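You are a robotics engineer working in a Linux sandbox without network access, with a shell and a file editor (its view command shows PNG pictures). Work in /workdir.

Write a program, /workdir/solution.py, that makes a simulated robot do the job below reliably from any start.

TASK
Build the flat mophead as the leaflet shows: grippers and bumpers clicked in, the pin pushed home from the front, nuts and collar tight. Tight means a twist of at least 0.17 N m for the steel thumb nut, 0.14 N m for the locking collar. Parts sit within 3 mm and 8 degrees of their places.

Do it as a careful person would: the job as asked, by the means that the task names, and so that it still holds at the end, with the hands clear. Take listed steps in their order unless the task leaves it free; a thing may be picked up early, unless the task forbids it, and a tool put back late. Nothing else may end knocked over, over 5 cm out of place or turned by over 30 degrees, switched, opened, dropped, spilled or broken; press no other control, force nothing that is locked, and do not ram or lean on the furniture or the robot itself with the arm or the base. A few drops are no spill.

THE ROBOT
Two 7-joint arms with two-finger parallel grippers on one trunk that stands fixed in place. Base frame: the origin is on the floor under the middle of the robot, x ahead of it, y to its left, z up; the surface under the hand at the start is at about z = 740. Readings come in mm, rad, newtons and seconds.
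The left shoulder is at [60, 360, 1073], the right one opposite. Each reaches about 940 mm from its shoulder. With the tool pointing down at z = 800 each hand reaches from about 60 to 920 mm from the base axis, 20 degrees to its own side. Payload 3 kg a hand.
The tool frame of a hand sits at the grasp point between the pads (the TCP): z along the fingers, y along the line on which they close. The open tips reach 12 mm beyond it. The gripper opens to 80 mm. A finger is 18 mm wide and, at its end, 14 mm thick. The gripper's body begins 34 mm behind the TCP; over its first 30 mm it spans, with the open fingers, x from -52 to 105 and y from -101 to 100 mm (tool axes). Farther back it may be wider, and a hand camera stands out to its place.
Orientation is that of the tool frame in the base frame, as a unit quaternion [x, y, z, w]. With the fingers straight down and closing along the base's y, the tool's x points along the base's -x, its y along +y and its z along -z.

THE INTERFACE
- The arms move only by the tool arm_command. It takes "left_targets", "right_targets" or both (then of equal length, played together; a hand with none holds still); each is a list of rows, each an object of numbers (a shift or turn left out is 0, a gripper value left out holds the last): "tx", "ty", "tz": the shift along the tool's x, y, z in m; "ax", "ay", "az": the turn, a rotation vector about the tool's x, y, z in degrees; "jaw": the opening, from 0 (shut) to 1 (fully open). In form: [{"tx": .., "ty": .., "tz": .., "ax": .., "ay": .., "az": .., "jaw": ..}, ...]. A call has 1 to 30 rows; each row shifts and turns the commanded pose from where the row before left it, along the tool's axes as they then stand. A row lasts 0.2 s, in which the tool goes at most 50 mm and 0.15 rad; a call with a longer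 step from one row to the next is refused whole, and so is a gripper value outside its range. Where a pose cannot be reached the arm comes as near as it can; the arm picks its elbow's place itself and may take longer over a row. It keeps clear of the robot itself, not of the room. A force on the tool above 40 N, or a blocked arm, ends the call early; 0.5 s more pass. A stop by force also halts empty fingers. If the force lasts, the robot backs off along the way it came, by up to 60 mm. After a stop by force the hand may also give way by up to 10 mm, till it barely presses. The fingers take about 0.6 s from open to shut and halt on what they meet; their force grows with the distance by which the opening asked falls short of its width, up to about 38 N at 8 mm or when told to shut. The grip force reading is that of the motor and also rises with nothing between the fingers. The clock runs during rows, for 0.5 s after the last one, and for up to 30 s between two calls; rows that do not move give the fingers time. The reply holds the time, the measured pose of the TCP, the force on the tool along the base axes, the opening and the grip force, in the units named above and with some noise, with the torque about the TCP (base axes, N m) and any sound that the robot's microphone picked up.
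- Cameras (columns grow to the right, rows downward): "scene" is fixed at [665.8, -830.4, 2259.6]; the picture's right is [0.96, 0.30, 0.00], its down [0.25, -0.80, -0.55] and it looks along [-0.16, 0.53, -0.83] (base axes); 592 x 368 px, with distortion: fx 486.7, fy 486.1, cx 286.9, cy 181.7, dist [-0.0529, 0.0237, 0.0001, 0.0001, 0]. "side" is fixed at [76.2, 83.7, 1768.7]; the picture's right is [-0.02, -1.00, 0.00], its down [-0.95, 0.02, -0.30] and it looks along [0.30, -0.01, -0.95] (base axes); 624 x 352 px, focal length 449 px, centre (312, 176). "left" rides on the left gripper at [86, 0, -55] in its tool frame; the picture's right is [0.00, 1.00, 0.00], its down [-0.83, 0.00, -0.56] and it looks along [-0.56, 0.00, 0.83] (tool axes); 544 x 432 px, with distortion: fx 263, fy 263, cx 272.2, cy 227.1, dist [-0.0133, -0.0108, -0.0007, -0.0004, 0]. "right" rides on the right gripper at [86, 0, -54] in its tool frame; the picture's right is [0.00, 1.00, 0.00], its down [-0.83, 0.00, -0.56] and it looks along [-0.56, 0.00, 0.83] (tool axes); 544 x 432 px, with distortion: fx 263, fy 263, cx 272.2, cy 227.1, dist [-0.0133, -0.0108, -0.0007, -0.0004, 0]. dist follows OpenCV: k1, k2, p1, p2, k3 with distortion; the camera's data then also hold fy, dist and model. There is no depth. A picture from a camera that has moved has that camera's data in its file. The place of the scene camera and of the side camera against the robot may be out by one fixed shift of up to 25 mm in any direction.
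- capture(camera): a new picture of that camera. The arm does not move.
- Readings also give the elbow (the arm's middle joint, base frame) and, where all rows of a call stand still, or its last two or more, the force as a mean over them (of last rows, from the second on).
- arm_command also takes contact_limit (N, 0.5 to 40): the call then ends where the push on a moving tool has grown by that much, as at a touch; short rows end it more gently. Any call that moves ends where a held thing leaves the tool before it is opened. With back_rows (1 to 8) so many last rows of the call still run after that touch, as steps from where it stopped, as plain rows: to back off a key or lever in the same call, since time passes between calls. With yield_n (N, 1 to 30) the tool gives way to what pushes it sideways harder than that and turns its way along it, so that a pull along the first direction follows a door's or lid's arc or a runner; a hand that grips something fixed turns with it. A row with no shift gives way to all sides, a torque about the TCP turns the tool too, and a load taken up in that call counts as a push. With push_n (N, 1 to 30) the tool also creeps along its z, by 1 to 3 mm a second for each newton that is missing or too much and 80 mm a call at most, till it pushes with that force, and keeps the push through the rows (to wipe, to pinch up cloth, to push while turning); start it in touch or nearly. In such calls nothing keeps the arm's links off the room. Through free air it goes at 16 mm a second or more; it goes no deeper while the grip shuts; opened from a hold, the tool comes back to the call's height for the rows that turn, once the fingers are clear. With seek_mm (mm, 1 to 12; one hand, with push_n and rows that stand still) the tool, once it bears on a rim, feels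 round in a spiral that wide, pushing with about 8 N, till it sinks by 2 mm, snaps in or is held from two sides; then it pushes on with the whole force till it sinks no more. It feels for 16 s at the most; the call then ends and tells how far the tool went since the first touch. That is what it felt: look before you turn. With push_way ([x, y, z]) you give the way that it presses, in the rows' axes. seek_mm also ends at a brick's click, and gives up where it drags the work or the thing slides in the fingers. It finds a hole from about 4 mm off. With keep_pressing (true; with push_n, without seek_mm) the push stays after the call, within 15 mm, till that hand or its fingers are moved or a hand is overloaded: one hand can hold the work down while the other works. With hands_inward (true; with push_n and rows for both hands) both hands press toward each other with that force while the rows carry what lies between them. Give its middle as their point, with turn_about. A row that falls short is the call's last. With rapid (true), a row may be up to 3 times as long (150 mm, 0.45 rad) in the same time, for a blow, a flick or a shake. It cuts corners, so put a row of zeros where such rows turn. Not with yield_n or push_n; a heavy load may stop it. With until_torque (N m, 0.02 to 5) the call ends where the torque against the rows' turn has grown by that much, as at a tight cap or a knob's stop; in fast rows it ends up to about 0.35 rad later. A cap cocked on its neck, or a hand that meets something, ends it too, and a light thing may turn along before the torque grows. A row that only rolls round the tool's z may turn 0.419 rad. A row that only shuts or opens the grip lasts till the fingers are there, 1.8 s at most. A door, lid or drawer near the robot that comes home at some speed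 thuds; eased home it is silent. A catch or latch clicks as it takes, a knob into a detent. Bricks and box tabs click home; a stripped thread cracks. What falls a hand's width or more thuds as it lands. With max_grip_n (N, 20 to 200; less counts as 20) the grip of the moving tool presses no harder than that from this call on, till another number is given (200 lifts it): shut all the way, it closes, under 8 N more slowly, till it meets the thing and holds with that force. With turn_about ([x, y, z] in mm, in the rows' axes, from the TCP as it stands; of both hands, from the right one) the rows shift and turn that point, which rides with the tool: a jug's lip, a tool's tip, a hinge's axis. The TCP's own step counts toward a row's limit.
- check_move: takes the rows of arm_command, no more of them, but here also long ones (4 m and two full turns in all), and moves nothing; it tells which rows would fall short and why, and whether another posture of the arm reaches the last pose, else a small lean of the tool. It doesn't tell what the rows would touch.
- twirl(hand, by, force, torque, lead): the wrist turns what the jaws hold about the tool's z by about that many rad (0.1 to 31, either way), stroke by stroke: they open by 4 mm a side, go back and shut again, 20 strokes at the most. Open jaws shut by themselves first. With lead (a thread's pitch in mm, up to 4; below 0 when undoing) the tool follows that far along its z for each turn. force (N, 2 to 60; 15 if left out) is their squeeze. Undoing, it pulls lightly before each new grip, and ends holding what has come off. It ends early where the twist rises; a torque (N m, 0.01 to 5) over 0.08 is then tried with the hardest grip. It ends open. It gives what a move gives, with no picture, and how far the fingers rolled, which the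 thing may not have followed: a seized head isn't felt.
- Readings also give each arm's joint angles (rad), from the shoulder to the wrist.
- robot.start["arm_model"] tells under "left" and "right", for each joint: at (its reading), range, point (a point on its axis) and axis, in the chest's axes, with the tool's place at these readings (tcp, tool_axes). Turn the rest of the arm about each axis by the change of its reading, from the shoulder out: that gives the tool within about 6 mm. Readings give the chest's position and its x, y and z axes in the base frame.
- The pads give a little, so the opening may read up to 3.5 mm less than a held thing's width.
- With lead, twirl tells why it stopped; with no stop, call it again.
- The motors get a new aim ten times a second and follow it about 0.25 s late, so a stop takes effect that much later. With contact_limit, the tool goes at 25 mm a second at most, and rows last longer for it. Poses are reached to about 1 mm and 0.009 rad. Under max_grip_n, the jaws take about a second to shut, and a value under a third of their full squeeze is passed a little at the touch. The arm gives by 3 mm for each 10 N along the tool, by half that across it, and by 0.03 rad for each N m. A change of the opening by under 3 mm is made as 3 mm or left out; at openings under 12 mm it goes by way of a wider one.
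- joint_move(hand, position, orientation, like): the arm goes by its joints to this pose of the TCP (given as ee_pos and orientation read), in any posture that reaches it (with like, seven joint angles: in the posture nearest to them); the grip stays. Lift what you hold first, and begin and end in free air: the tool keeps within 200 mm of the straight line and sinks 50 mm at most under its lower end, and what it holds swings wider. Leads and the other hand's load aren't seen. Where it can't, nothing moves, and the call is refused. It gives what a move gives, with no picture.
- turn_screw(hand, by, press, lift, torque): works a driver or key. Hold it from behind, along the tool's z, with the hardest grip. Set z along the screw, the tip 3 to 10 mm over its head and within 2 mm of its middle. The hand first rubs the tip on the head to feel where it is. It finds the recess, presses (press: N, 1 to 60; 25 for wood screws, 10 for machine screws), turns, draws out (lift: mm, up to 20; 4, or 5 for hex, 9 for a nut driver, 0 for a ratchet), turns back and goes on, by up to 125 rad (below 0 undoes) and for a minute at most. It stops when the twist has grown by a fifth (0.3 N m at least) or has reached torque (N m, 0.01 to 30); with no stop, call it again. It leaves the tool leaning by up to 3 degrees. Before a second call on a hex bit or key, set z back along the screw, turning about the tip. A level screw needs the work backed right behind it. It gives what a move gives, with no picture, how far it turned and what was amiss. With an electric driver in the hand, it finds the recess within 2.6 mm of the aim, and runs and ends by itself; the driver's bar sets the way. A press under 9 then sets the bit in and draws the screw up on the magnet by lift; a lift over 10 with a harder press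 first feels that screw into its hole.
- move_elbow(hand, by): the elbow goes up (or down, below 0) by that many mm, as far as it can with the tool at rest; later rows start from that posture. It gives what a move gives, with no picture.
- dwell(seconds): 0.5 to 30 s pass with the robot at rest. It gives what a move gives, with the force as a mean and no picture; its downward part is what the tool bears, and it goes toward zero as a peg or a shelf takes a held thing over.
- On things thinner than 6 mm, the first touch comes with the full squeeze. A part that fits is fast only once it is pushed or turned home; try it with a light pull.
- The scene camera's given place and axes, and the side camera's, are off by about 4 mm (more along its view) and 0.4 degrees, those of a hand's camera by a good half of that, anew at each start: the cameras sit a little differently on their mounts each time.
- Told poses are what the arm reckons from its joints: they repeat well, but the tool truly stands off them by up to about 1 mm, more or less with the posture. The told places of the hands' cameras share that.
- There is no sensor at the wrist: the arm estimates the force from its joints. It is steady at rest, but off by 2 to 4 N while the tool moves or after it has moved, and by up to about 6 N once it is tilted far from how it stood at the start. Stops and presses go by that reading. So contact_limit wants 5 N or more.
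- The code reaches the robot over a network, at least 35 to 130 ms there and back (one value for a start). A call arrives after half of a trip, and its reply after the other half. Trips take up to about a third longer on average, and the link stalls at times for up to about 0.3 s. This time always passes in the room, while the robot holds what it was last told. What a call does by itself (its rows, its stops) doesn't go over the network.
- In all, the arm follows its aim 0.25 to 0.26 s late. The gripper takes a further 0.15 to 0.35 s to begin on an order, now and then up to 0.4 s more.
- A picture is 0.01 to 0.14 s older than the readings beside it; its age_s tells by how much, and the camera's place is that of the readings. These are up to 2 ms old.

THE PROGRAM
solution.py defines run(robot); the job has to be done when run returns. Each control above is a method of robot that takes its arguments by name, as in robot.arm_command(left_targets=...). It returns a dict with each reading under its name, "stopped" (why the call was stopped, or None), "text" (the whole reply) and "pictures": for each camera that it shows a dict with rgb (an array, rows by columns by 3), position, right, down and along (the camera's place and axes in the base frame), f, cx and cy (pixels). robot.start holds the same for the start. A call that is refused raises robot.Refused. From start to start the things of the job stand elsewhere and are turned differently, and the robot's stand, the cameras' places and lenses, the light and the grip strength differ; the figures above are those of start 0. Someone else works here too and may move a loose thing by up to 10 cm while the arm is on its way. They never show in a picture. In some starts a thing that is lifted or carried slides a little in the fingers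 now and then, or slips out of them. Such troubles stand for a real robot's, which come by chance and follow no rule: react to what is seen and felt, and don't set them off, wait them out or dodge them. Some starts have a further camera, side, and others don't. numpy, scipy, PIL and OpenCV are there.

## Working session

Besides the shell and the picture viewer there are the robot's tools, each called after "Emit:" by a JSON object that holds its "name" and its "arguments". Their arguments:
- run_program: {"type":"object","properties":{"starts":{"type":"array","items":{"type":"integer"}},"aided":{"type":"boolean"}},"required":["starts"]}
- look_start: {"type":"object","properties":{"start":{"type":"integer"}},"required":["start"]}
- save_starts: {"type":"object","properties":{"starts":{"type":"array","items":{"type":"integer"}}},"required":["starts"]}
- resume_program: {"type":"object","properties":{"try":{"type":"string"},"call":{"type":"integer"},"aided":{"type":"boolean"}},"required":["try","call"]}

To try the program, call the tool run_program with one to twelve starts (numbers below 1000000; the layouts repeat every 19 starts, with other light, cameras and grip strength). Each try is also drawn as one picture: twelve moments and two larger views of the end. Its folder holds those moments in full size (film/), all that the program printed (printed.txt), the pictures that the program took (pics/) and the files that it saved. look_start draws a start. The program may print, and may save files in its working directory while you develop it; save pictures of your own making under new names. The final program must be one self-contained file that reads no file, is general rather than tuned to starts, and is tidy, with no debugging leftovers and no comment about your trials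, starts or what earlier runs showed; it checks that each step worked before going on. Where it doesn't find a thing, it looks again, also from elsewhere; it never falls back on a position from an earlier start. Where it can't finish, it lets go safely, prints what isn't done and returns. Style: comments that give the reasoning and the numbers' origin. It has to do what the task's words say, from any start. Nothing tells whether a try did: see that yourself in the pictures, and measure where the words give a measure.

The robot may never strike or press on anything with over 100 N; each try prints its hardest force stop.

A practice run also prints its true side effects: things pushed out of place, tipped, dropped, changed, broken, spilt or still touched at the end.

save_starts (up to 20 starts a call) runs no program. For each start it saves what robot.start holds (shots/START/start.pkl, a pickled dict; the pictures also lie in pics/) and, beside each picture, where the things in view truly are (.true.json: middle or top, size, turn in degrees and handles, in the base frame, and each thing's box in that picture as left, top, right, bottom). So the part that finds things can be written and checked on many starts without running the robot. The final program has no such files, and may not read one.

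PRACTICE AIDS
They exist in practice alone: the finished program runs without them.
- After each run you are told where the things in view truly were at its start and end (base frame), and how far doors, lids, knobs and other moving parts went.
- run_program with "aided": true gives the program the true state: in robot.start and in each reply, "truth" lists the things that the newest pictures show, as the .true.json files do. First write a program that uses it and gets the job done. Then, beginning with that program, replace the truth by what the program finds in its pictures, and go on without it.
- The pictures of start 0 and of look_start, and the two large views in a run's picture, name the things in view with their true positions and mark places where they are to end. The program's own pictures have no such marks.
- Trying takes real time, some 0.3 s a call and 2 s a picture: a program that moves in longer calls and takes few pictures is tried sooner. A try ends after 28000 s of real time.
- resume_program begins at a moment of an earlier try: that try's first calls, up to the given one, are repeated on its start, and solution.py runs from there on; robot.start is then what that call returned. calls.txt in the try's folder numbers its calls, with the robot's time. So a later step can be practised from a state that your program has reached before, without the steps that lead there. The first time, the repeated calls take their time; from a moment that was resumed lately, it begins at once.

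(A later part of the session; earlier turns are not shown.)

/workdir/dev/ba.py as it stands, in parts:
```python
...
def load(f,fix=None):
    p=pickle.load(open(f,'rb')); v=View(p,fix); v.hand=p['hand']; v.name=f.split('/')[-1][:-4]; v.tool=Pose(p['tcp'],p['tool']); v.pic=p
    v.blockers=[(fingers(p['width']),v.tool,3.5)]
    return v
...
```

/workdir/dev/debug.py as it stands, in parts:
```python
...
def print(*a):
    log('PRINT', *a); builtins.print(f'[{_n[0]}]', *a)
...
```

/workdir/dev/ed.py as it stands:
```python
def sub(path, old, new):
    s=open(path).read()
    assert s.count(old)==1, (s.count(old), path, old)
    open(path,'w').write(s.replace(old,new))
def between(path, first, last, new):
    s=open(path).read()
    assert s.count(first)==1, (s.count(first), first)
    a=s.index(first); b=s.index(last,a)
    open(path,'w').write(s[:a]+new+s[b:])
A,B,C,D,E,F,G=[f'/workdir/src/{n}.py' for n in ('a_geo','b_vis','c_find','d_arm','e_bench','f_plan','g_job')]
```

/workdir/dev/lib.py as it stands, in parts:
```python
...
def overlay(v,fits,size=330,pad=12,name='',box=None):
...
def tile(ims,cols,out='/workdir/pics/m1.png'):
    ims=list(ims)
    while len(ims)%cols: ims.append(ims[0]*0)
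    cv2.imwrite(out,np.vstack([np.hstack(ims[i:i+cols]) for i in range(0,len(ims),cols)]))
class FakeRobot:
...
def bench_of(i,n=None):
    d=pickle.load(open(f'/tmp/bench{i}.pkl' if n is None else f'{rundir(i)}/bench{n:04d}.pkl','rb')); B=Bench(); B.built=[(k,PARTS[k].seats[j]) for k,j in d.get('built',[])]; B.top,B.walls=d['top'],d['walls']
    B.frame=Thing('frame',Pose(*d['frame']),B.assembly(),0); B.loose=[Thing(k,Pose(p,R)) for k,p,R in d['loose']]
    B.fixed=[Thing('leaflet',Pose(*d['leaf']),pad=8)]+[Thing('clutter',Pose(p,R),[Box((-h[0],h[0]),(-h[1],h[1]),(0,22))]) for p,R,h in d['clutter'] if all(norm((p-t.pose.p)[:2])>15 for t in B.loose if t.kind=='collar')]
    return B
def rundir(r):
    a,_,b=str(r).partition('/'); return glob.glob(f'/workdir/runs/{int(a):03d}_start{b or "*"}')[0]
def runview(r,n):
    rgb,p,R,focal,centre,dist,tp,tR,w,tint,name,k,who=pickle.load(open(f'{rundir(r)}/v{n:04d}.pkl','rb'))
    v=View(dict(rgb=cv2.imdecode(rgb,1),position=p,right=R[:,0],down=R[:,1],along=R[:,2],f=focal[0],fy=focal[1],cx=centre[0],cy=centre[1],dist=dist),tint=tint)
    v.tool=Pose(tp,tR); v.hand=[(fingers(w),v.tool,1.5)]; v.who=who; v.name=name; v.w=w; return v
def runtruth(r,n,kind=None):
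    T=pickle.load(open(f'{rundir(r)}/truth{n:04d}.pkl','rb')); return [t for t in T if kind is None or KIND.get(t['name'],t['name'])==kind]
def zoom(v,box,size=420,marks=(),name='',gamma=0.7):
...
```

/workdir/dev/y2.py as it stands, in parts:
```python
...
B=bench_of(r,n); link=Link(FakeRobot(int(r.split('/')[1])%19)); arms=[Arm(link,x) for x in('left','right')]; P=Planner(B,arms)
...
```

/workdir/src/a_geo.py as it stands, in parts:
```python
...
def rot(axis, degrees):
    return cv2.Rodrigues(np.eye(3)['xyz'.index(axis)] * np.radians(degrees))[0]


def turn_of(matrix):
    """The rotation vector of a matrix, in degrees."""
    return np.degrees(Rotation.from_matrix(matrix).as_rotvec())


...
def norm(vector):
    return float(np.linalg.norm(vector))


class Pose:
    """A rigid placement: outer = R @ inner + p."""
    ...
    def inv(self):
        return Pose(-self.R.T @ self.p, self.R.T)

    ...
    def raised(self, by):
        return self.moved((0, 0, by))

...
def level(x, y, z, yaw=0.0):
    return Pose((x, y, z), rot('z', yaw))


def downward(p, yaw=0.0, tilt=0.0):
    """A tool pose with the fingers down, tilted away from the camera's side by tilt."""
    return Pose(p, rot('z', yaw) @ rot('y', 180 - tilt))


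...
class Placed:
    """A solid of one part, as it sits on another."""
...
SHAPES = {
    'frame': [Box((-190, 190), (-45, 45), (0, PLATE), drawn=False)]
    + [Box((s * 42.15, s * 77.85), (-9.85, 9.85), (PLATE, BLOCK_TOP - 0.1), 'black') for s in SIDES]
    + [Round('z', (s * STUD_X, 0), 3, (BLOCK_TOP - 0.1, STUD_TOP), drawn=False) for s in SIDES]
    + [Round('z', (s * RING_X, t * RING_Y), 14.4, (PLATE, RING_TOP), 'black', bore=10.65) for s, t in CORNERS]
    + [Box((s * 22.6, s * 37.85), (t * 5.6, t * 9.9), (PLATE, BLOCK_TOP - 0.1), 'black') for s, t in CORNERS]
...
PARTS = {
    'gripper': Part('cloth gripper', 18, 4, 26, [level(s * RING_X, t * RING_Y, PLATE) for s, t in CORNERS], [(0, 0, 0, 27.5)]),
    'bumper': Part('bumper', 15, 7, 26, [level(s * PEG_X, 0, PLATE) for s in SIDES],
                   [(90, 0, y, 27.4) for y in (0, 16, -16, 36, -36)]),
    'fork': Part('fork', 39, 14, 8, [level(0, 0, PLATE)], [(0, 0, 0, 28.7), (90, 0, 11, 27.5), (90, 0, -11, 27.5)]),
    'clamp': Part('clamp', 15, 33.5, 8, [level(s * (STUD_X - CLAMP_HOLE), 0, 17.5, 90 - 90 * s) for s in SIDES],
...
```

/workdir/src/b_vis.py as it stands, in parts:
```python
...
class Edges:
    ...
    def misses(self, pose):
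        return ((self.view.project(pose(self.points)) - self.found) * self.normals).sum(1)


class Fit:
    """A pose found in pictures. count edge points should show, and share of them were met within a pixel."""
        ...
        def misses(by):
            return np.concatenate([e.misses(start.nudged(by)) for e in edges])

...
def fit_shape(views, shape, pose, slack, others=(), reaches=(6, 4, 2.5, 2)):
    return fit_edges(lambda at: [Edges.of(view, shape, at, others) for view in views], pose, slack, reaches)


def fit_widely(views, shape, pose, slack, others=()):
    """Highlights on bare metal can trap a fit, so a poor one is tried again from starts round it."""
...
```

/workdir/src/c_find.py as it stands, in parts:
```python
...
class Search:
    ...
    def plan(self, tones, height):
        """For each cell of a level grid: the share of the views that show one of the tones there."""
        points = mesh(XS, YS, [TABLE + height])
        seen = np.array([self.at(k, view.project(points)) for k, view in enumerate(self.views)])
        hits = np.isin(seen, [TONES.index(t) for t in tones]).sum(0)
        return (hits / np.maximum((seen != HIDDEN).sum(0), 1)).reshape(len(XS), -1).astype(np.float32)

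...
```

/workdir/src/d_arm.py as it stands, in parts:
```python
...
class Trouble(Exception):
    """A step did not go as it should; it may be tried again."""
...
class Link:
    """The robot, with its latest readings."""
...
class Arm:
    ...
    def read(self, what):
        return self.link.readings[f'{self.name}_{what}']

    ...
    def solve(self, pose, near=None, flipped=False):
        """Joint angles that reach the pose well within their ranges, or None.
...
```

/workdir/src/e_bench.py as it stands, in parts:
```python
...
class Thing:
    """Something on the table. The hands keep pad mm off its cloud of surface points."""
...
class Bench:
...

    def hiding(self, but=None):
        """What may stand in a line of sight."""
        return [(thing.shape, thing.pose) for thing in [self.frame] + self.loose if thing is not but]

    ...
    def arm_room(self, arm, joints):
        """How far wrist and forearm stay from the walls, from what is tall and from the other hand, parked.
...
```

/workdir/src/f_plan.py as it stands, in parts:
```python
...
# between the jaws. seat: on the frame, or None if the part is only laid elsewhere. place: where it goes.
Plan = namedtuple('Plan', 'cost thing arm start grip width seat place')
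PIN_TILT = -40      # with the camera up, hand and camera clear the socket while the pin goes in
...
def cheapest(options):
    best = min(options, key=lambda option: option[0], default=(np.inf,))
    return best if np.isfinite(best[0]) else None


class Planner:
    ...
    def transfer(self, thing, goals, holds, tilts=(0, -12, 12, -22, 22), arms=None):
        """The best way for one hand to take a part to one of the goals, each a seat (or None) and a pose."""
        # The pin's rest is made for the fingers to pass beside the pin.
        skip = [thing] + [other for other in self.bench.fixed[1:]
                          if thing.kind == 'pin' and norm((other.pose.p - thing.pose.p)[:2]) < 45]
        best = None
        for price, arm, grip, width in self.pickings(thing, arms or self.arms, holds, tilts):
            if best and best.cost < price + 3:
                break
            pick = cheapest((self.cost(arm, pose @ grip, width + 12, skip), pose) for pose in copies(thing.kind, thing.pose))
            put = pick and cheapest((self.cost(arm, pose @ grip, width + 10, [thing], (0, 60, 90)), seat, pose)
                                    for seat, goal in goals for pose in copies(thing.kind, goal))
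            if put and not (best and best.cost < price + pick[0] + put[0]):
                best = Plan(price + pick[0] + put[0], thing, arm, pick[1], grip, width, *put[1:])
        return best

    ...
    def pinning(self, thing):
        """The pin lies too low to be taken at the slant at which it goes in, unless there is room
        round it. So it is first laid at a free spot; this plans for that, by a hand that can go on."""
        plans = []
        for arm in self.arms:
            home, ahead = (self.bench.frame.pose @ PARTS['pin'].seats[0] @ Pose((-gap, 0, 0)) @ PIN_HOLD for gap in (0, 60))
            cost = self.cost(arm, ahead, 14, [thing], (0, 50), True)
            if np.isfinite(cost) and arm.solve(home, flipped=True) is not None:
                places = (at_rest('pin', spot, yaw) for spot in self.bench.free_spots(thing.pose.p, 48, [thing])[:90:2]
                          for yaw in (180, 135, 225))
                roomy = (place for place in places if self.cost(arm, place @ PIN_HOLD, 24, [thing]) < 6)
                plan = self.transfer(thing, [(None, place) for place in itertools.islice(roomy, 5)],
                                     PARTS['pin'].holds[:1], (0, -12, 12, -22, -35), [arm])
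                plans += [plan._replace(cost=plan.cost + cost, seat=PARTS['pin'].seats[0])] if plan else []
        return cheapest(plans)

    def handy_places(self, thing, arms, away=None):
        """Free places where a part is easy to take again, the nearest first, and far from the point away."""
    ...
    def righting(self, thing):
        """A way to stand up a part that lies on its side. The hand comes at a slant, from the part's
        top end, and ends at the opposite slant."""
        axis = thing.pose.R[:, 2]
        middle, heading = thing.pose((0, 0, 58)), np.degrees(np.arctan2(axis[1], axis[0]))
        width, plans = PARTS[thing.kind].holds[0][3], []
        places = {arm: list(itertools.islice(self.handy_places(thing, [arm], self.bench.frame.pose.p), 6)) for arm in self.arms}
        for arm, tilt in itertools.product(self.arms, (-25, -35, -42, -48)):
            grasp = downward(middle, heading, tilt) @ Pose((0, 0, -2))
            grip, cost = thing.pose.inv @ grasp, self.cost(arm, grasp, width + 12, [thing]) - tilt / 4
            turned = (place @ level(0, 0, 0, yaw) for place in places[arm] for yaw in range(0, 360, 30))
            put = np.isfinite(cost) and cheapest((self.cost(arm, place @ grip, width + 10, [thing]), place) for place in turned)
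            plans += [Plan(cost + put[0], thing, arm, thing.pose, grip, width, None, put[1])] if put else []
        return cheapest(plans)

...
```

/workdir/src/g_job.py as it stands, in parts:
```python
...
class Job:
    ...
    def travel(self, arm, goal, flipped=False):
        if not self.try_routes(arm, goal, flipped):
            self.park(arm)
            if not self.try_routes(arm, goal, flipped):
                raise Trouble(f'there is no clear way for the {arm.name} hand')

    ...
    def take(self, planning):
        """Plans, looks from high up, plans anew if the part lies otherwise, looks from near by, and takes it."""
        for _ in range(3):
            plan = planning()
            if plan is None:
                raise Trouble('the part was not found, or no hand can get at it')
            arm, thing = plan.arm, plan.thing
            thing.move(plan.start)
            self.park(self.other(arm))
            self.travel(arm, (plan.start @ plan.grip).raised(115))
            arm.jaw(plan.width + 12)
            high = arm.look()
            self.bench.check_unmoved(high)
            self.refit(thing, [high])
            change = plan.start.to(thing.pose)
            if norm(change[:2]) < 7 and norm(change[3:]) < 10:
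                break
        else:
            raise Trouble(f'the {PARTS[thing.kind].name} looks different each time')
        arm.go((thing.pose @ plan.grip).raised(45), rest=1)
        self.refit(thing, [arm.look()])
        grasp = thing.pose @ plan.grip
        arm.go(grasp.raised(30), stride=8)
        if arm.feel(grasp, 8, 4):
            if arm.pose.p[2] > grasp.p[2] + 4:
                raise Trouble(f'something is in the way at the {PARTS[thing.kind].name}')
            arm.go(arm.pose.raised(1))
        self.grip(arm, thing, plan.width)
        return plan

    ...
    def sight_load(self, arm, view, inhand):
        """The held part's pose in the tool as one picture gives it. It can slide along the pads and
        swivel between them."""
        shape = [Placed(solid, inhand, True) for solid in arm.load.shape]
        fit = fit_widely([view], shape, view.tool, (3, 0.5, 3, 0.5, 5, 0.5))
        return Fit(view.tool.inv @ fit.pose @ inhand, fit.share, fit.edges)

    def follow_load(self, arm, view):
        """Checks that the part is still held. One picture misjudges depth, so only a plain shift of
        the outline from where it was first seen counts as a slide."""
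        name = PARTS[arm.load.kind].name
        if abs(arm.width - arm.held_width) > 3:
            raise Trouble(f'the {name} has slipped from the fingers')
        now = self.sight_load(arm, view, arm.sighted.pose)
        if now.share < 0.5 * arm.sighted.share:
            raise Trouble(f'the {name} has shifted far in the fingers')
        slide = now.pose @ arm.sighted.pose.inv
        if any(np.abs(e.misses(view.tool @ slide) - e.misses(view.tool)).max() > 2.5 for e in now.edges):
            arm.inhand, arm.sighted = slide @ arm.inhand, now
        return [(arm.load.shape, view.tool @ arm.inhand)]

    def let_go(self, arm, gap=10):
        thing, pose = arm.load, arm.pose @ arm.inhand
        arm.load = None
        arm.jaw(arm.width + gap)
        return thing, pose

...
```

```bash
cd /workdir && cat >> dev/y2.py <<'EOF'
    for l in (0,50,115):
        j=arm.solve(grasp.raised(l))
        if j is not None: print('      ',l,j,round(B.arm_room(arm,j)))
print(arms[0].limits, arms[1].limits)
EOF
python3 dev/y2.py 36/71 342; grep -n "socket\|nut" runs/036_start71/printed.txt | head; ls runs/036_start71 | grep -v "^v0\|^truth\|^bench"
```

```text
(653.0, 63.2, 740.0; yaw -96.3, lean 0.0) [('socket', (634.2, -181.9, 746.9; yaw -86.2, lean 73.8)), ('collar', (803.1, -18.1, 740.0; yaw 0.0, lean 0.0)), ('pin', (537.0, -48.2, 751.4; yaw 0.2, lean 0.0)), ('nut', (543.9, -186.9, 740.0; yaw 0.0, lean 0.0))] [((674.6, -196.0, 740.0; yaw 15.3, lean 0.0), array([26.09, 31.35, 22.  ])), ((546.2, -32.5, 740.0; yaw -0.0, lean 0.0), array([26.25,  5.  , 22.  ])), ((548.8, -56.2, 740.0; yaw 90.0, lean 0.0), array([ 3.75, 26.25, 22.  ]))]
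[-0.96 -0.04  0.28] True
left -25 (577.7, -184.6, 764.9; yaw -177.3, lean 25.0) inf  low 776.0 [True, True, True] put (1, (515.0, 164.0, 799.3; yaw -90.3, lean 48.8))
       0 [ 0.84  0.97  0.    1.45 -0.69  0.54 -1.69] 64
       50 [ 0.84  0.87  0.    1.51 -0.64  0.58 -1.74] 21
       115 [ 0.85  0.74  0.    1.55 -0.58  0.65 -1.81] -16
left -35 (577.4, -184.6, 764.7; yaw -177.3, lean 35.0) inf  low 764.0 [True, True, True] put (1, (514.4, 163.6, 799.6; yaw -60.3, lean 38.8))
       0 [ 0.85  0.97  0.    1.47 -1.05  0.54 -1.37] 71
       50 [ 0.85  0.86  0.    1.53 -0.99  0.57 -1.43] 33
       115 [ 0.86  0.73  0.    1.59 -0.9   0.61 -1.53] -12
left -42 (577.2, -184.6, 764.6; yaw -177.3, lean 42.0) inf  low 757.0 [True, True, True] put (1, (514.5, 163.4, 799.7; yaw -60.3, lean 31.8))
       0 [ 0.86  0.97  0.    1.47 -1.27  0.59 -1.16] 69
       50 [ 0.87  0.86  0.    1.54 -1.21  0.6  -1.23] 47
       115 [ 0.87  0.73  0.    1.6  -1.12  0.63 -1.34] 0
left -48 (577.1, -184.6, 764.4; yaw -177.3, lean 48.0) 9.313219578125608 nut:5 low 750.0 [True, True, True] put (0, (514.6, 163.3, 799.8; yaw -60.3, lean 25.8))
       0 [ 0.88  0.98  0.    1.47 -1.43  0.64 -1.01] 56
       50 [ 0.88  0.87  0.    1.55 -1.38  0.65 -1.08] 35
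       115 [ 0.89  0.73  0.    1.61 -1.29  0.67 -1.18] 14
right -25 (577.7, -184.6, 764.9; yaw -177.3, lean 25.0) inf  low 776.0 [True, False, True] put (1, (639.2, -313.8, 799.3; yaw 59.7, lean 48.8))
       0 [ 0.5   0.63  0.    2.34  0.71 -0.29 -3.41] 303
       115 [ 0.22  0.27  0.    2.4  -1.01  0.09 -1.98] 361
right -35 (577.4, -184.6, 764.7; yaw -177.3, lean 35.0) inf  low 764.0 [False, True, True] put (1, (638.9, -313.1, 799.6; yaw 29.7, lean 38.8))
       50 [ 0.5   0.54  0.    2.45  0.58 -0.48 -3.29] 312
       115 [ 0.21  0.29  0.    2.28 -1.93  0.1  -1.08] 363
right -42 (577.2, -184.6, 764.6; yaw -177.3, lean 42.0) inf  low 757.0 [False, False, True] put (0, (639.1, -313.0, 799.7; yaw 29.7, lean 31.8))
       115 [ 0.26  0.28  0.    2.27 -2.31  0.2  -0.66] 358
right -48 (577.1, -184.6, 764.4; yaw -177.3, lean 48.0) inf nut:5 low 750.0 [False, False, True] put (0, (639.2, -312.9, 799.8; yaw 29.7, lean 25.8))
       115 [ 0.3   0.27  0.    2.31 -2.48  0.32 -0.46] 338
[[-2.86  2.86]
 [-1.73  1.73]
 [-2.86  2.86]
 [ 0.1   3.04]
 [-2.86  2.86]
 [-0.58  3.12]
 [-3.65  2.08]] [[-2.86  2.86]
 [-1.73  1.73]
 [-2.86  2.86]
 [ 0.1   3.04]
 [-2.86  2.86]
 [-0.58  3.12]
 [-3.65  2.08]]
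2:[357] slide socket [1.12 0.1  0.06] [ 0.07 -1.98  0.08]
calls.txt
film
film.png
fits.pkl
log.txt
pics
printed.txt
solution.py
```

```bash
cd /workdir && cat > dev/y3.py <<'EOF'
exec(open('/workdir/dev/lib.py').read())
ims=[]
for item in sys.argv[1].split(','):
    r,n=item.split(':'); n=int(n); v=runview(r,n)
    F=pickle.load(open(rundir(r)+'/fits.pkl','rb'))
    fs=[f for f in F if f[0]==n and f[2].startswith('sight_load')]
    marks=max(fs,key=lambda f:f[5])[6] if fs else []
    ims.append(zoom(v,(152,170,392,410),300,marks,item))
tile(ims,4)
EOF
python3 dev/y3.py 36/71:107,36/114:374,36/68:418,33/53:225,35/65:408,35/65:417,35/58:393,35/58:403; python3 dev/lg.py 36/71 103 112 . 200;  python3 dev/lg.py 36/114 370 380 . 200
```

```text
103 try_routes L J (619.0 -58.5 910.0 -6.2 0.1) F[ 1.4 0.7 -2.1] w27.6
104 try_routes L 3 (618.5 -58.2 817.2 -5.7 0.2) F[ 0.3 -1.1 -0.5] w27.6
105 FIT sight_load held (618.6 -58.3 816.4 -5.7 1.1) 0.97 n 38 d [-0.49 -0.06 0.58 0.02 -1.06 0 ]
105 FIT refit_frame frame (654.0 62.8 739.8 -95.8 0.3) 0.97 n 185 d [-0.05 0.22 -0.24 0.11 -0.3 0.02]
106 mount L 2 (618.3 -58.3 781.4 -5.2 0.1) F[ 1.2 -0.8 0.3] w27.6
107 FIT sight_load held (618.0 -58.4 781.4 -5.2 0.3) 0.58 n 38 d [0 -0.05 0.06 0.01 0.37 0 ]
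107 FIT sight_load held (617.8 -58.4 781.5 -5.2 0.2) 0.54 n 35 d [-2.85 0.03 -0.11 -0.02 -0.11 0 ]
107 FIT sight_load held (618.1 -58.4 781.3 -5.2 0.2) 0.58 n 38 d [ 2.86 0.01 0.18 -0.01 -0.51 0 ]
107 FIT sight_load held (618.2 -58.5 781.2 -5.2 0.4) 0.61 n 38 d [-0.18 -0.01 -2.76 0 -0.69 0 ]
107 FIT sight_load held (614.7 -58.1 784.7 -5.2 1.3) 0.49 n 44 d [ 3.29 0.01 -0.3 -0.01 -1.61 0 ]
107 FIT sight_load held (617.7 -58.4 781.8 -5.2 1.5) 0.58 n 36 d [ 0.33 0.01 -0.35 -0.01 -3.82 0 ]
107 FIT sight_load held (618.3 -58.5 781.0 -5.2 1.3) 0.61 n 38 d [-0.27 -0.01 0.5 0.01 3.37 0 ]
107 FIT sight_load held (617.8 -58.4 781.5 -5.2 0.2) 0.54 n 35 d [-2.85 0.03 -0.11 -0.02 -0.11 0 ]
107 FIT sight_load held (618.1 -58.4 781.3 -5.2 0.2) 0.58 n 38 d [ 2.86 0.01 0.18 -0.01 -0.51 0 ]
107 FIT sight_load held (618.2 -58.5 781.2 -5.2 0.4) 0.61 n 38 d [-0.18 -0.01 -2.76 0 -0.69 0 ]
107 FIT sight_load held (614.7 -58.1 784.7 -5.2 1.3) 0.49 n 44 d [ 3.29 0.01 -0.3 -0.01 -1.61 0 ]
107 FIT sight_load held (617.7 -58.4 781.8 -5.2 1.5) 0.58 n 36 d [ 0.33 0.01 -0.35 -0.01 -3.82 0 ]
107 FIT sight_load held (618.3 -58.5 781.0 -5.2 1.3) 0.61 n 38 d [-0.27 -0.01 0.5 0.01 3.37 0 ]
107 FIT refit_frame frame (654.0 63.0 739.9 -95.7 0.1) 0.96 n 138 d [-0.18 -0.03 -0.12 0.02 -0.11 0.03]
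108 lower L 3 (619.0 -58.4 774.4 -5.7 0.1) F[-0.1 -1.2 0.9] w27.6
109 lower L 8 {cl: 5} (618.8 -58.4 771.6 -5.7 0.1) F[ 0.5 -0.8 0.7] w27.6 STOP5 touch
110 lower L 8 {push_n: 8} (618.8 -58.4 771.6 -6.1 0.2) F[-3.2 2.6 8.6] w27.6
111 lower L 1 (618.8 -58.4 771.6 -6.1 0.1) F[-0.2 0.5 3.2] w27.6
112 lower L 8 {push_n: 26 seek_mm: 4} (617.7 -57.6 767.8 -6.3 0.2) F[ 0.2 -0.1 1.3] w27.6 went: [-1.0 0.7 -3.9] | heard: snap | STOP8 it sank and bears again or is held from two sides
370 try_routes L J (455.3 63.7 911.1 -122.1 0.4) F[ 0 -3.3 -2.2] w31.7
371 try_routes L 1 (456.2 62.1 910.9 -122.1 0.4) F[ 0.8 -3.1 -0.8] w31.7
372 FIT sight_load held (456.0 62.3 911.0 -122.1 0.1) 0.81 n 169 d [-0.18 -0.01 0.06 0 0.16 -0.01]
372 FIT refit_frame frame (455.4 63.5 739.3 -90.3 0.2) 0.87 n 217 d [ 0.08 -0.7 -0.68 0.14 -0.19 -0.04]
372 FIT refit_part fork (456.0 63.1 749.6 -90.4 0.1) 0.87 n 72 d [ 0.41 0.6 -0.36 0.08 0.02 -0.03]
373 mount L 2 (455.1 62.1 875.4 -122.1 0.6) F[ 1.6 -0.8 -0.8] w31.7
374 FIT sight_load held (455.2 62.8 875.7 -122.1 0.7) 0.66 n 172 d [ 0.3 -0.07 -0.19 -0.1 -0.16 -0.02]
374 FIT sight_load held (455.4 63.0 875.1 -122.0 1.1) 0.66 n 172 d [-2.64 0.05 0.58 0.09 -0.7 -0.07]
374 FIT sight_load held (455.2 62.7 875.7 -122.1 0.7) 0.66 n 173 d [ 2.93 0.01 0.01 0 0.09 0 ]
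374 FIT sight_load held (455.8 63.5 874.1 -122.0 2.1) 0.55 n 181 d [ 0.95 0.06 -1.41 0.12 -1.8 -0.12]
374 FIT sight_load held (455.3 62.8 876.4 -122.1 0.6) 0.58 n 184 d [0.11 0.02 2.28 0.01 0.32 0.05]
374 FIT sight_load held (456.1 63.7 875.4 -122.2 2.5) 0.45 n 182 d [ 1.26 0.27 0.39 -0.37 -2.5 0.09]
374 FIT sight_load held (455.6 63.6 876.2 -122.1 5.4) 0.50 n 170 d [ 0.88 -0.12 -0.58 0.47 -0.18 -0.01]
374 FIT sight_load held (455.4 63.0 875.1 -122.0 1.1) 0.66 n 172 d [-2.64 0.05 0.58 0.09 -0.7 -0.07]
374 FIT sight_load held (455.2 62.7 875.7 -122.1 0.7) 0.66 n 173 d [ 2.93 0.01 0.01 0 0.09 0 ]
374 FIT sight_load held (455.8 63.5 874.1 -122.0 2.1) 0.55 n 181 d [ 0.95 0.06 -1.41 0.12 -1.8 -0.12]
374 FIT sight_load held (455.3 62.8 876.4 -122.1 0.6) 0.58 n 184 d [0.11 0.02 2.28 0.01 0.32 0.05]
374 FIT sight_load held (456.1 63.7 875.4 -122.2 2.5) 0.45 n 182 d [ 1.26 0.27 0.39 -0.37 -2.5 0.09]
374 FIT sight_load held (455.6 63.6 876.2 -122.1 5.4) 0.50 n 170 d [ 0.88 -0.12 -0.58 0.47 -0.18 -0.01]
374 FIT refit_frame frame (455.2 63.4 739.4 -90.3 0.2) 0.91 n 165 d [ 0.09 -0.17 -0.55 0.07 -0.19 -0.02]
374 FIT refit_part fork (456.0 63.3 749.8 -90.1 0.1) 0.92 n 57 d [ 0.07 0.76 -0.23 0.1 -0.02 0.23]
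375 lower L 3 (455.4 63.2 868.8 -121.6 0.3) F[ 2.7 -0.9 1. ] w31.7
376 lower L 23 {cl: 5} (455.4 63.1 839.2 -121.6 0.3) F[ 2.1 -2.7 0.6] w31.7 STOP22 touch
377 let_go L 1 (455.4 63.1 839.2 -122.1 0.3) F[ 1.9 -1.5 1.7] w41.7
378 mount L 3 (455.2 63.4 889.0 -122.1 0.3) F[ 1.5 -0.5 -3.2] w41.7
379 FIT refit_frame frame (455.5 63.3 739.1 -90.3 0.2) 0.91 n 222 d [ 0.1 0.26 -0.92 0.16 -0.09 0.01]
379 FIT inspect socket (455.1 63.6 767.6 89.7 0.2) 0.69 n 83 d [ 0.24 0.38 -0.92 0.06 0.15 0 ]
379 STEP (pin 1)
379 PLAN pin (pin (14.0) right grasp (346.3 -67.8 752.2 18.8 0.0) w 13.5 seat (0.0 -14.4 44.0 90.0 0.0) tool (323.0 -181.8 754.5 45.0 1.2))
380 try_routes L J (440.0 370.1 1035.2 0.1 20.0) F[ 0.8 -0.6 -2. ] w41.7
```

View /workdir/pics/m1.png

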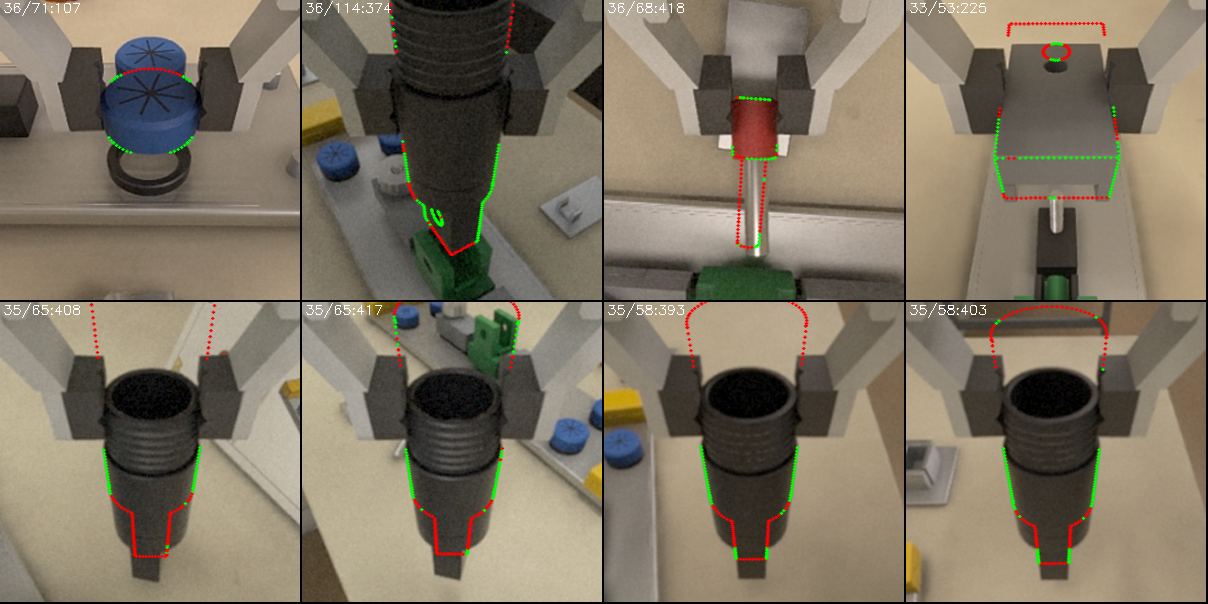

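```bash
cd /workdir && cat > /tmp/e.py <<'EOF'
exec(open('/workdir/dev/ed.py').read())
between(G,"    def sight_load(self","    def let_go(self",'''    def sight_load(self, arm, view, inhand, swing=0):
        """The held part's pose in the tool as one picture gives it. It can only slide along the pads
        and swing between them, about the middle of the hold."""
        shape = [Placed(solid, inhand, True) for solid in arm.load.shape]
        start = view.tool @ Pose((0, 0, 6), rot('y', swing)) @ Pose((0, 0, -6))
        fit = fit_widely([view], shape, start, (3, 0.15, 3, 0.3, 5, 0.3))
        return Fit(view.tool.inv @ fit.pose @ inhand, fit.share, fit.edges)

    def follow_load(self, arm, view):
        """Checks that the part is still held. One picture misjudges depth, so only a plain shift of
        the outline from where it was first seen counts as a slide."""
        name, first = PARTS[arm.load.kind].name, arm.sighted
        if abs(arm.width - arm.held_width) > 3:
            raise Trouble(f'the {name} has slipped from the fingers')
        now = self.sight_load(arm, view, first.pose)
        if now.share < 0.7 * first.share:
            swung = max((self.sight_load(arm, view, first.pose, swing) for swing in (-30, -20, -10, 10, 20, 30)), key=lambda fit: fit.share)
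            now = swung if swung.share > now.share + 0.15 else now
        if now.share < 0.5 * first.share:
            raise Trouble(f'the {name} has shifted far in the fingers')
        slide = now.pose @ first.pose.inv
        if any(np.abs(e.misses(view.tool @ slide) - e.misses(view.tool)).max() > 2.5 for e in now.edges):
            arm.inhand, arm.sighted = slide @ arm.inhand, now
            if norm(turn_of(slide.R)) > 12:
                raise Trouble(f'the {name} has swung round in the fingers')
        return [(arm.load.shape, view.tool @ arm.inhand)]

''')
EOF
python3 /tmp/e.py; cat > dev/y4.py <<'EOF'
# replay of the held part's tracking on logged pictures
exec(open('/workdir/dev/lib.py').read())
import types
job=Job.__new__(Job)
kinds=sys.argv[2].split(',')
for d in sorted(sum((glob.glob(f'/workdir/runs/{int(b):03d}_*') for b in sys.argv[1].split(',')),[])):
    r=d.split('/')[-1].replace('_start','/')
    if not os.path.exists(d+'/fits.pkl'): continue
    F=pickle.load(open(d+'/fits.pkl','rb')); seq=[]
    for f in F:
        if f[2].startswith('grip'):
            if seq and seq[-1][0]==f[0]:
                if f[5]>seq[-1][3]+0.05: seq[-1]=(f[0],f[1],Pose(f[3],f[4]),f[5])
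            else: seq.append((f[0],f[1],Pose(f[3],f[4]),f[5]))
        elif f[2].startswith('sight_load') and '<grip' not in f[2] and seq[-1][0]!=f[0]: seq.append((f[0],None,None,0))
    arm=None
    for n,kind,pose,_ in seq:
        if kind:
            arm=None
            if kind not in kinds: continue
            v=runview(r,n); arm=types.SimpleNamespace(load=Thing(kind,pose),inhand=v.tool.inv@pose,width=v.w,held_width=v.w)
            arm.sighted=job.sight_load(arm,v,arm.inhand)
        elif arm:
            v=runview(r,n); b=arm.inhand; arm.width=v.w; s0=arm.sighted.share
            try: job.follow_load(arm,v)
            except Trouble as t: print(r,n,t,turn_of((arm.inhand@b.inv).R),round(arm.sighted.share,2)); arm=None; continue
            if arm.inhand is not b: print(r,n,arm.load.kind,(arm.inhand@b.inv).p,turn_of((arm.inhand@b.inv).R),round(s0,2),round(arm.sighted.share,2))
EOF
(python3 dev/y4.py 35,36 pin > /tmp/o1 &  python3 dev/y4.py 33,35,36 clamp,nut,gripper > /tmp/o2; wait); cat /tmp/o1 /tmp/o2
```

```text
035/56 442 pin [ 1.04  0.38 -1.15] [-0.7  -0.03  0.42] 0.74 0.89
035/58 477 pin [0.42 0.06 0.37] [-0.42 -5.81  0.32] 0.84 0.79
035/59 465 pin [-2.4   0.05  1.47] [-0.11 -0.54  0.07] 0.9 0.8
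035/63 429 pin [-1.91 -0.72  1.83] [ 1.11 -0.03 -0.85] 0.76 0.85
035/64 432 pin [-3.91  0.04  2.58] [-0.02 -4.78  0.02] 0.29 0.27
035/65 503 pin [-1.39 -0.62  1.23] [ 1.11  0.23 -0.78] 0.75 0.9
036/67 33 pin [-0.48  0.07  1.63] [-0.09 -4.07  0.32] 0.79 0.94
036/67 502 pin [-1.67  0.18  2.14] [-0.33  0.13  0.19] 0.83 0.77
036/68 426 pin [-2.5  -0.45  3.03] [ 1.33  8.78 -0.97] 0.64 0.67
036/70 443 pin [-2.09 -0.01  1.39] [-0.01 -1.9   0.06] 0.7 0.93
033/40 367 nut [ 0.71 -0.05  2.84] [-0.03 -0.47 -0.  ] 0.87 0.83
033/41 253 clamp [-0.25 -0.04  2.51] [0.04 0.67 0.1 ] 0.98 0.91
033/44 80 gripper [0.16 0.03 3.59] [-0.02  1.3  -0.  ] 1.0 1.0
033/53 203 clamp [-0.13 -0.01  2.11] [ 0.   -2.11  0.19] 0.83 0.8
033/53 225 clamp [-0.27 -0.03  4.17] [ 0.01 -0.03 -0.02] 0.89 0.85
033/54 255 nut [ 0.13 -0.03 -0.4 ] [-0.01  6.42  0.01] 0.86 0.77
033/54 257 nut [ 0.75 -0.   -0.54] [ 0.04 -5.71 -0.  ] 0.77 0.73
033/54 317 nut [ 0.76 -0.04  1.09] [0.06 1.82 0.  ] 0.79 0.78
035/57 248 nut [ 0.6   0.02 -0.22] [ 0.   -5.47 -0.  ] 0.73 0.86
035/59 246 nut [ 0.43  0.03 -0.01] [ 0.03 -5.19 -0.  ] 0.75 0.84
035/60 340 nut [ 0.1  -0.01 -0.13] [ 0.01 -4.97  0.  ] 0.71 0.76
036/109 211 clamp [-0.48  0.01  1.58] [0.1  1.24 0.03] 0.9 0.88
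036/67 253 clamp [-0.95 -0.    1.68] [-0.03 -0.49  0.07] 0.92 0.49
036/67 255 clamp [ 0.68 -0.02 -1.19] [-0.23 -3.63  0.06] 0.49 0.62
036/67 272 clamp [-0.68  0.14 -3.04] [-0.1  -2.04  0.2 ] 0.62 0.48
036/72 210 clamp [-0.12 -0.09  2.27] [-0.09 -0.11  0.24] 0.81 0.77
```

```bash
cd /workdir && cat > dev/y5.py <<'EOF'
exec(open('/workdir/dev/lib.py').read())
import types
job=Job.__new__(Job); r='36/67'
F=pickle.load(open(rundir(r)+'/fits.pkl','rb'))
f=[f for f in F if f[0]==250 and f[2].startswith('grip')][0]
v=runview(r,250); pose=Pose(f[3],f[4]); arm=types.SimpleNamespace(load=Thing('clamp',pose),inhand=v.tool.inv@pose)
v=runview(r,253); out=[]
for sw in range(-40,41,5):
    fit=job.sight_load(arm,v,arm.inhand,sw); s=fit.pose@arm.inhand.inv
    print(sw,s((0,0,6))-(0,0,6),turn_of(s.R),round(fit.share,2),fit.count); out.append((fit.share,fit))
fit=max(out,key=lambda o:o[0])[1]
shape=[Placed(so,fit.pose,True) for so in SHAPES['clamp']]
f2=fit_shape([v],shape,v.tool,(.1,)*6,(),(2,))
tile([overlay(v,[f2],500,box=(172,200,372,400))],1)
EOF
python3 dev/y5.py
```

```text
-40 [-3.61  0.    2.74] [ -0.06 -48.83   0.16] 0.58 102
-35 [-1.3  -0.01  0.66] [ -0.04 -48.48   0.09] 0.53 107
-30 [0.43 0.1  5.74] [ -0.   -21.79  -0.03] 0.39 160
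-25 [0.47 0.06 5.71] [  0.03 -21.75  -0.05] 0.41 160
-20 [3.93 0.51 2.33] [  0.   -22.85  -0.61] 0.47 151
-15 [-2.53  0.09 -2.06] [-0.07 -5.55  0.19] 0.56 140
-10 [-3.09  0.02 -1.45] [-0.13 -4.61  0.24] 0.54 139
-5 [-3.06 -0.01 -1.47] [-0.16 -4.61  0.4 ] 0.53 138
0 [-1.68  0.08 -0.1 ] [0.03 2.8  0.04] 0.55 146
5 [-1.19  0.    4.03] [-0.06  7.53  0.25] 0.56 141
10 [-1.18  0.    4.02] [-0.06  7.53  0.28] 0.56 141
15 [-2.26  0.03  0.1 ] [-0.04 16.47  0.07] 0.55 135
20 [ 4.82 -0.01 -3.54] [-0.02 29.52  0.04] 0.63 128
25 [ 4.85 -0.   -3.53] [ 0.01 29.64  0.01] 0.64 128
30 [-1.04 -0.01  1.22] [-0.   27.91 -0.  ] 0.48 101
35 [ 4.91 -0.08 -3.6 ] [ 0.08 29.48 -0.05] 0.61 128
40 [-1.79 -0.    1.15] [-0.04 45.43  0.01] 0.47 62
```

View /workdir/pics/m1.png

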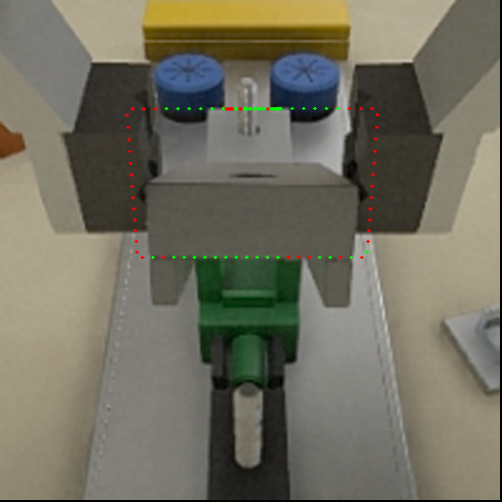

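```bash
cd /workdir && cp keep/src_036/g_job.py src/g_job.py && cat > /tmp/e.py <<'EOF'
exec(open('/workdir/dev/ed.py').read())
between(G,"        if now.share < 0.5 * arm.sighted.share:","        return [(arm.load.shape",'''        slide = now.pose @ arm.sighted.pose.inv
        slid = any(np.abs(e.misses(view.tool @ slide) - e.misses(view.tool)).max() > 2.5 for e in now.edges)
        # A like background takes away up to 40 % of the edges; a new pose has to be better proven.
        if now.share < (0.75 if slid else 0.5) * arm.sighted.share:
            raise Trouble(f'the {name} has shifted far in the fingers')
        if slid:
            arm.inhand, arm.sighted = slide @ arm.inhand, now
''')
sub(F,"""Plan = namedtuple('Plan', 'cost thing arm start grip width seat place')""","""# flipped: if it is taken with the forearm rolled over.
Plan = namedtuple('Plan', 'cost thing arm start grip width seat place flipped', defaults=[False])""")
between(F,"        # The pin's rest is made for","        best = None",'''        # The pin's rest is made for the fingers to pass beside the pin.
        skip = [thing] + self.bench.clutter_at(thing.pose.p) * (thing.kind == 'pin')
''')
between(F,"        for arm, tilt in itertools.product(self.arms, (-25","        return cheapest(plans)\n\n    def next_move",'''        # What shows beside it is its own shadow, or a low part on which it rests.
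        skip = [thing] + self.bench.clutter_at(middle)
        for arm, tilt, flipped in itertools.product(self.arms, (-25, -35, -42, -48), (False, True)):
            grasp = downward(middle, heading, tilt) @ Pose((0, 0, -2))
            grip, cost = thing.pose.inv @ grasp, self.cost(arm, grasp, width + 12, skip, flipped=flipped) - tilt / 4 + 5 * flipped
            turned = (place @ level(0, 0, 0, yaw) for place in places[arm] for yaw in range(0, 360, 30))
            put = np.isfinite(cost) and cheapest((self.cost(arm, place @ grip, width + 10, [thing]), place) for place in turned)
            plans += [Plan(cost + put[0], thing, arm, thing.pose, grip, width, None, put[1], flipped)] if put else []
''')
sub(E,"    def hiding(self, but=None):",'''    def clutter_at(self, spot):
        return [thing for thing in self.fixed if thing.kind == 'clutter' and norm((thing.pose.p - spot)[:2]) < 45]

    def hiding(self, but=None):''')
sub(G,"self.travel(arm, (plan.start @ plan.grip).raised(115))","self.travel(arm, (plan.start @ plan.grip).raised(115), plan.flipped)")
EOF
python3 /tmp/e.py; cat > dev/y6.py <<'EOF'
exec(open('/workdir/dev/lib.py').read())
for r,n in (('36/71',318),('36/71',342),('36/109',317)):
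    B=bench_of(r,n); link=Link(FakeRobot(14)); arms=[Arm(link,x) for x in('left','right')]; P=Planner(B,arms)
    thing=[t for t in B.loose if t.kind=='socket'][0]
    p=P.righting(thing); print(p and (p.cost,p.arm.name,p.start@p.grip,p.place@p.grip,p.flipped,[p.arm.solve((p.start@p.grip).raised(l),flipped=p.flipped) for l in (0,115)]))
EOF
python3 dev/y6.py; python3 dev/y3.py 35/64:432; python3 dev/lg.py 35/64 420 436 . 200 | head -40
```

```text
(np.float64(14.620544337791454), 'right', (576.6, -184.8, 760.2; yaw -177.0, lean 35.0), (564.2, -188.7, 799.4; yaw 55.0, lean 45.3), True, [array([ 0.28,  0.6 ,  0.  ,  2.11, -2.47,  0.21, -0.47]), array([ 0.21,  0.3 ,  0.  ,  2.27, -1.97,  0.1 , -1.04])])
(np.float64(12.57991230050069), 'right', (577.7, -184.6, 764.9; yaw -177.3, lean 25.0), (639.2, -313.8, 799.3; yaw 59.7, lean 48.8), True, [array([ 0.2 ,  0.6 ,  0.  ,  2.13, -1.87,  0.07, -1.14]), array([ 0.22,  0.27,  0.  ,  2.4 , -1.01,  0.09, -1.98])])
(np.float64(12.600161330864113), 'right', (575.3, -181.7, 765.5; yaw -177.9, lean 25.0), (586.7, -261.2, 799.3; yaw 56.1, lean 48.4), True, [array([ 0.2 ,  0.6 ,  0.  ,  2.14, -1.86,  0.07, -1.13]), array([ 0.23,  0.26,  0.  ,  2.4 , -1.02,  0.09, -1.95])])
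420 try_routes R 1 (518.1 -96.8 869.9 153.4 0.2) F[ 1.1 -0.1 -0.9] w41.8
421 take R 1 (518.5 -96.2 868.9 153.4 0.2) F[ 0.8 -0.7 -1.5] w25.7
422 FIT refit pin (525.8 -101.1 746.4 -25.0 6.6) 0.71 n 76 d [ 0.79 -0.79 -0.47 0 -0.47 1.82]
423 take R 3 (517.7 -98.0 799.2 154.8 0.2) F[-0.2 -0.4 -2.9] w25.7
424 FIT refit pin (525.9 -100.7 746.5 -25.4 6.3) 0.60 n 107 d [-0.09 0.33 0.02 0 -0.28 -0.38]
425 take R 2 (518.8 -97.3 784.6 154.8 1.2) F[ 0.2 -0.5 -2.3] w25.7
426 take R 8 {cl: 8} (519.1 -98.2 753.5 154.8 0.6) F[ 0.6 -2.3 -1. ] w25.7
427 grip R 1 (518.9 -97.7 753.5 154.3 0.6) F[ 1.1 -2.7 -1.7] w13.6
428 FIT grip pin (525.4 -101.3 746.5 -21.8 6.6) 0.30 n 95 d [-0.15 -0.64 0 0 0.31 3.61]
428 FIT sight_load held (516.6 -97.4 752.7 154.3 0.6) 0.28 n 89 d [-1.97 -0.03 0.91 0 0.03 0 ]
429 take R 2 (519.2 -97.2 780.4 154.3 0.6) F[ 0.9 -2. -2.3] w13.6
430 try_routes R J (517.7 -204.5 814.3 41.4 1.4) F[ 0.3 -1.5 -3.1] w13.7
431 try_routes R 1 (518.7 -205.1 814.4 40.9 1.2) F[ 0.1 -1.3 -3.2] w13.7
432 FIT sight_load held (520.9 -202.5 812.1 40.1 4.2) 0.46 n 94 d [-3.1 1.08 2.32 -0.28 -4.92 0.75]
432 PRINT slide pin [-3.1 1.08 2.32] [-0.28 -4.92 0.75]
433 lay R 14 {cl: 8} (516.3 -207.1 760.4 42.0 6.0) F[ 0 -3.1 -1.4] w13.7
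434 lay R 6 {cl: 5} (517.5 -207.5 753.5 42.0 6.0) F[-0.6 -2.1 -0.5] w13.7 STOP6 touch
435 let_go R 1 (517.5 -207.5 753.5 42.1 6.5) F[-1. -2. -0.8] w17.8
436 insert_pin R 7 (524.1 -198.3 759.1 44.7 39.6) F[-0.6 -2.1 -1.2] w17.8
```

```bash
cd /workdir && cat > dev/y7.py <<'EOF'
exec(open('/workdir/dev/lib.py').read())
for r in sys.argv[1].split(','):
    last=None
    for f in sorted(glob.glob(rundir(r)+'/truth*.pkl')):
        n=int(f[-8:-4]); p,k,s=runtruth(r,n,'pin'),runtruth(r,n,'fork'),runtruth(r,n,'socket')
        if p and k and last is None: print(p[0]); last=1
        if p and k:
            key=[x for x in p[0] if x in('middle','middle_mm','position')][0]
            d=np.array(p[0][key],float)-k[0][key]
            if norm(d[:2])<12: print(r,n,runview(r,n).who[:30],d,norm(d[:2]).__round__(1))
EOF
python3 dev/y7.py 36/72,36/73,36/76; python3 dev/lg.py 36/72 425 470 'insert_pin|push_pin|hold_frame' 200 | grep -v FIT
```

```text
{'name': 'pivot pin', 'centre': [511.0, 131.0, 751.0], 'size': [15.0, 51.0, 15.0], 'yaw': -124.0, 'tilt': 0, 'foot_top_z': [744.0, 759.0]}
439 try_routes L J (518.0 310.9 813.3 -45.4 0.7) F[1.3 0.3 0.1] w13.7
440 try_routes L 1 (518.6 311.7 813.0 -44.8 0.7) F[ 1.1 0.5 -0.2] w13.7
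442 lay L 14 {cl: 8} (518.8 311.1 758.2 -44.8 0.5) F[1.5 3.8 0.1] w13.7
443 lay L 7 {cl: 5} (519.2 310.9 753.1 -44.8 0.5) F[1.8 4. 1.6] w13.7 STOP7 touch
444 let_go L 1 (518.6 311.8 753.2 -44.8 0.7) F[1.4 3. 0.8] w17.8
445 insert_pin L 8 (525.4 304.7 759.4 -45.0 39.7) F[0 1.4 2.5] w17.8
447 insert_pin L 1 (524.8 305.8 758.0 -45.0 39.9) F[-0.8 1.8 2.4] w17.8
448 insert_pin L 7 {cl: 5} (525.2 305.7 755.1 -44.9 40.2) F[-0.5 1.5 3.2] w17.8 STOP7 touch
449 insert_pin L 2 (525.1 305.7 756.0 -44.9 40.2) F[-0.6 1. 2.2] w17.8
450 grip L 1 (525.1 305.8 756.0 -44.9 40.2) F[-0.6 1.1 2.2] w13.7
452 grip L 2 (525.5 305.1 782.2 -44.9 40.2) F[0.5 1.7 1.7] w13.7
453 try_routes L 1 (524.8 305.8 803.9 -44.9 40.4) F[1.4 0.2 0.2] w13.7
454 try_routes L J (542.9 91.6 910.4 174.9 49.0) F[ 0.2 3.7 -2.7] w13.7
455 try_routes L 4 (543.2 92.1 790.3 174.8 49.0) F[ 1.1 2.2 -2.1] w13.7
457 hold_frame R 1 (439.9 -370.0 1034.8 0.0 20.0) F[-0.9 -0.4 -2.2] w0.0
458 try_routes R J (650.6 -39.4 846.8 136.0 0.1) F[ 0.4 1.5 -3.2] w0.0
459 try_routes R 1 (651.7 -39.1 846.7 136.0 0.2) F[ 0.2 2.6 -2.9] w0.0
460 hold_frame R 2 (651.8 -39.1 782.7 136.0 0.4) F[ 0.6 1.5 -1.8] w0.0
461 hold_frame R 7 {cl: 5} (651.3 -39.0 777.5 136.0 0.1) F[ 0.5 2.1 -3.8] w0.0 STOP7 touch
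462 hold_frame R 4 {push_n: 15.0} (651.5 -38.8 777.4 136.0 0.0) F[-8.1 -2.8 15.5] w0.0
463 hold_frame R 8 {push_n: 30} (651.9 -38.3 777.4 136.0 0.1) F[-11.7 -3.6 28.5] w0.0
464 insert_pin L 2 (555.7 92.4 789.1 174.9 49.0) F[-0.5 2.5 -2.3] w13.7
466 insert_pin L 2 (564.1 91.3 789.6 174.9 49.0) F[-1.7 2.5 -3.2] w13.7
468 insert_pin L 2 (569.5 91.0 790.2 174.3 48.3) F[ 0.7 2.5 -2. ] w13.7
469 insert_pin L 26 {cl: 6} (597.2 88.9 790.6 174.6 48.7) F[-0.6 2.2 -5.2] w13.7 STOP22 touch
470 insert_pin L 12 {cl: 13} (607.7 87.8 790.0 174.8 49.1) F[-4.9 3.3 -0.9] w13.7Traceback (most recent call last):
  File "/workdir/dev/y7.py", line 8, in <module>
    key=[x for x in p[0] if x in('middle','middle_mm','position')][0]
        ~~~~~~~~~~~~~~~~~~~~~~~~~~~~~~~~~~~~~~~~~~~~~~~~~~~~~~~~~~^^^
IndexError: list index out of range
```

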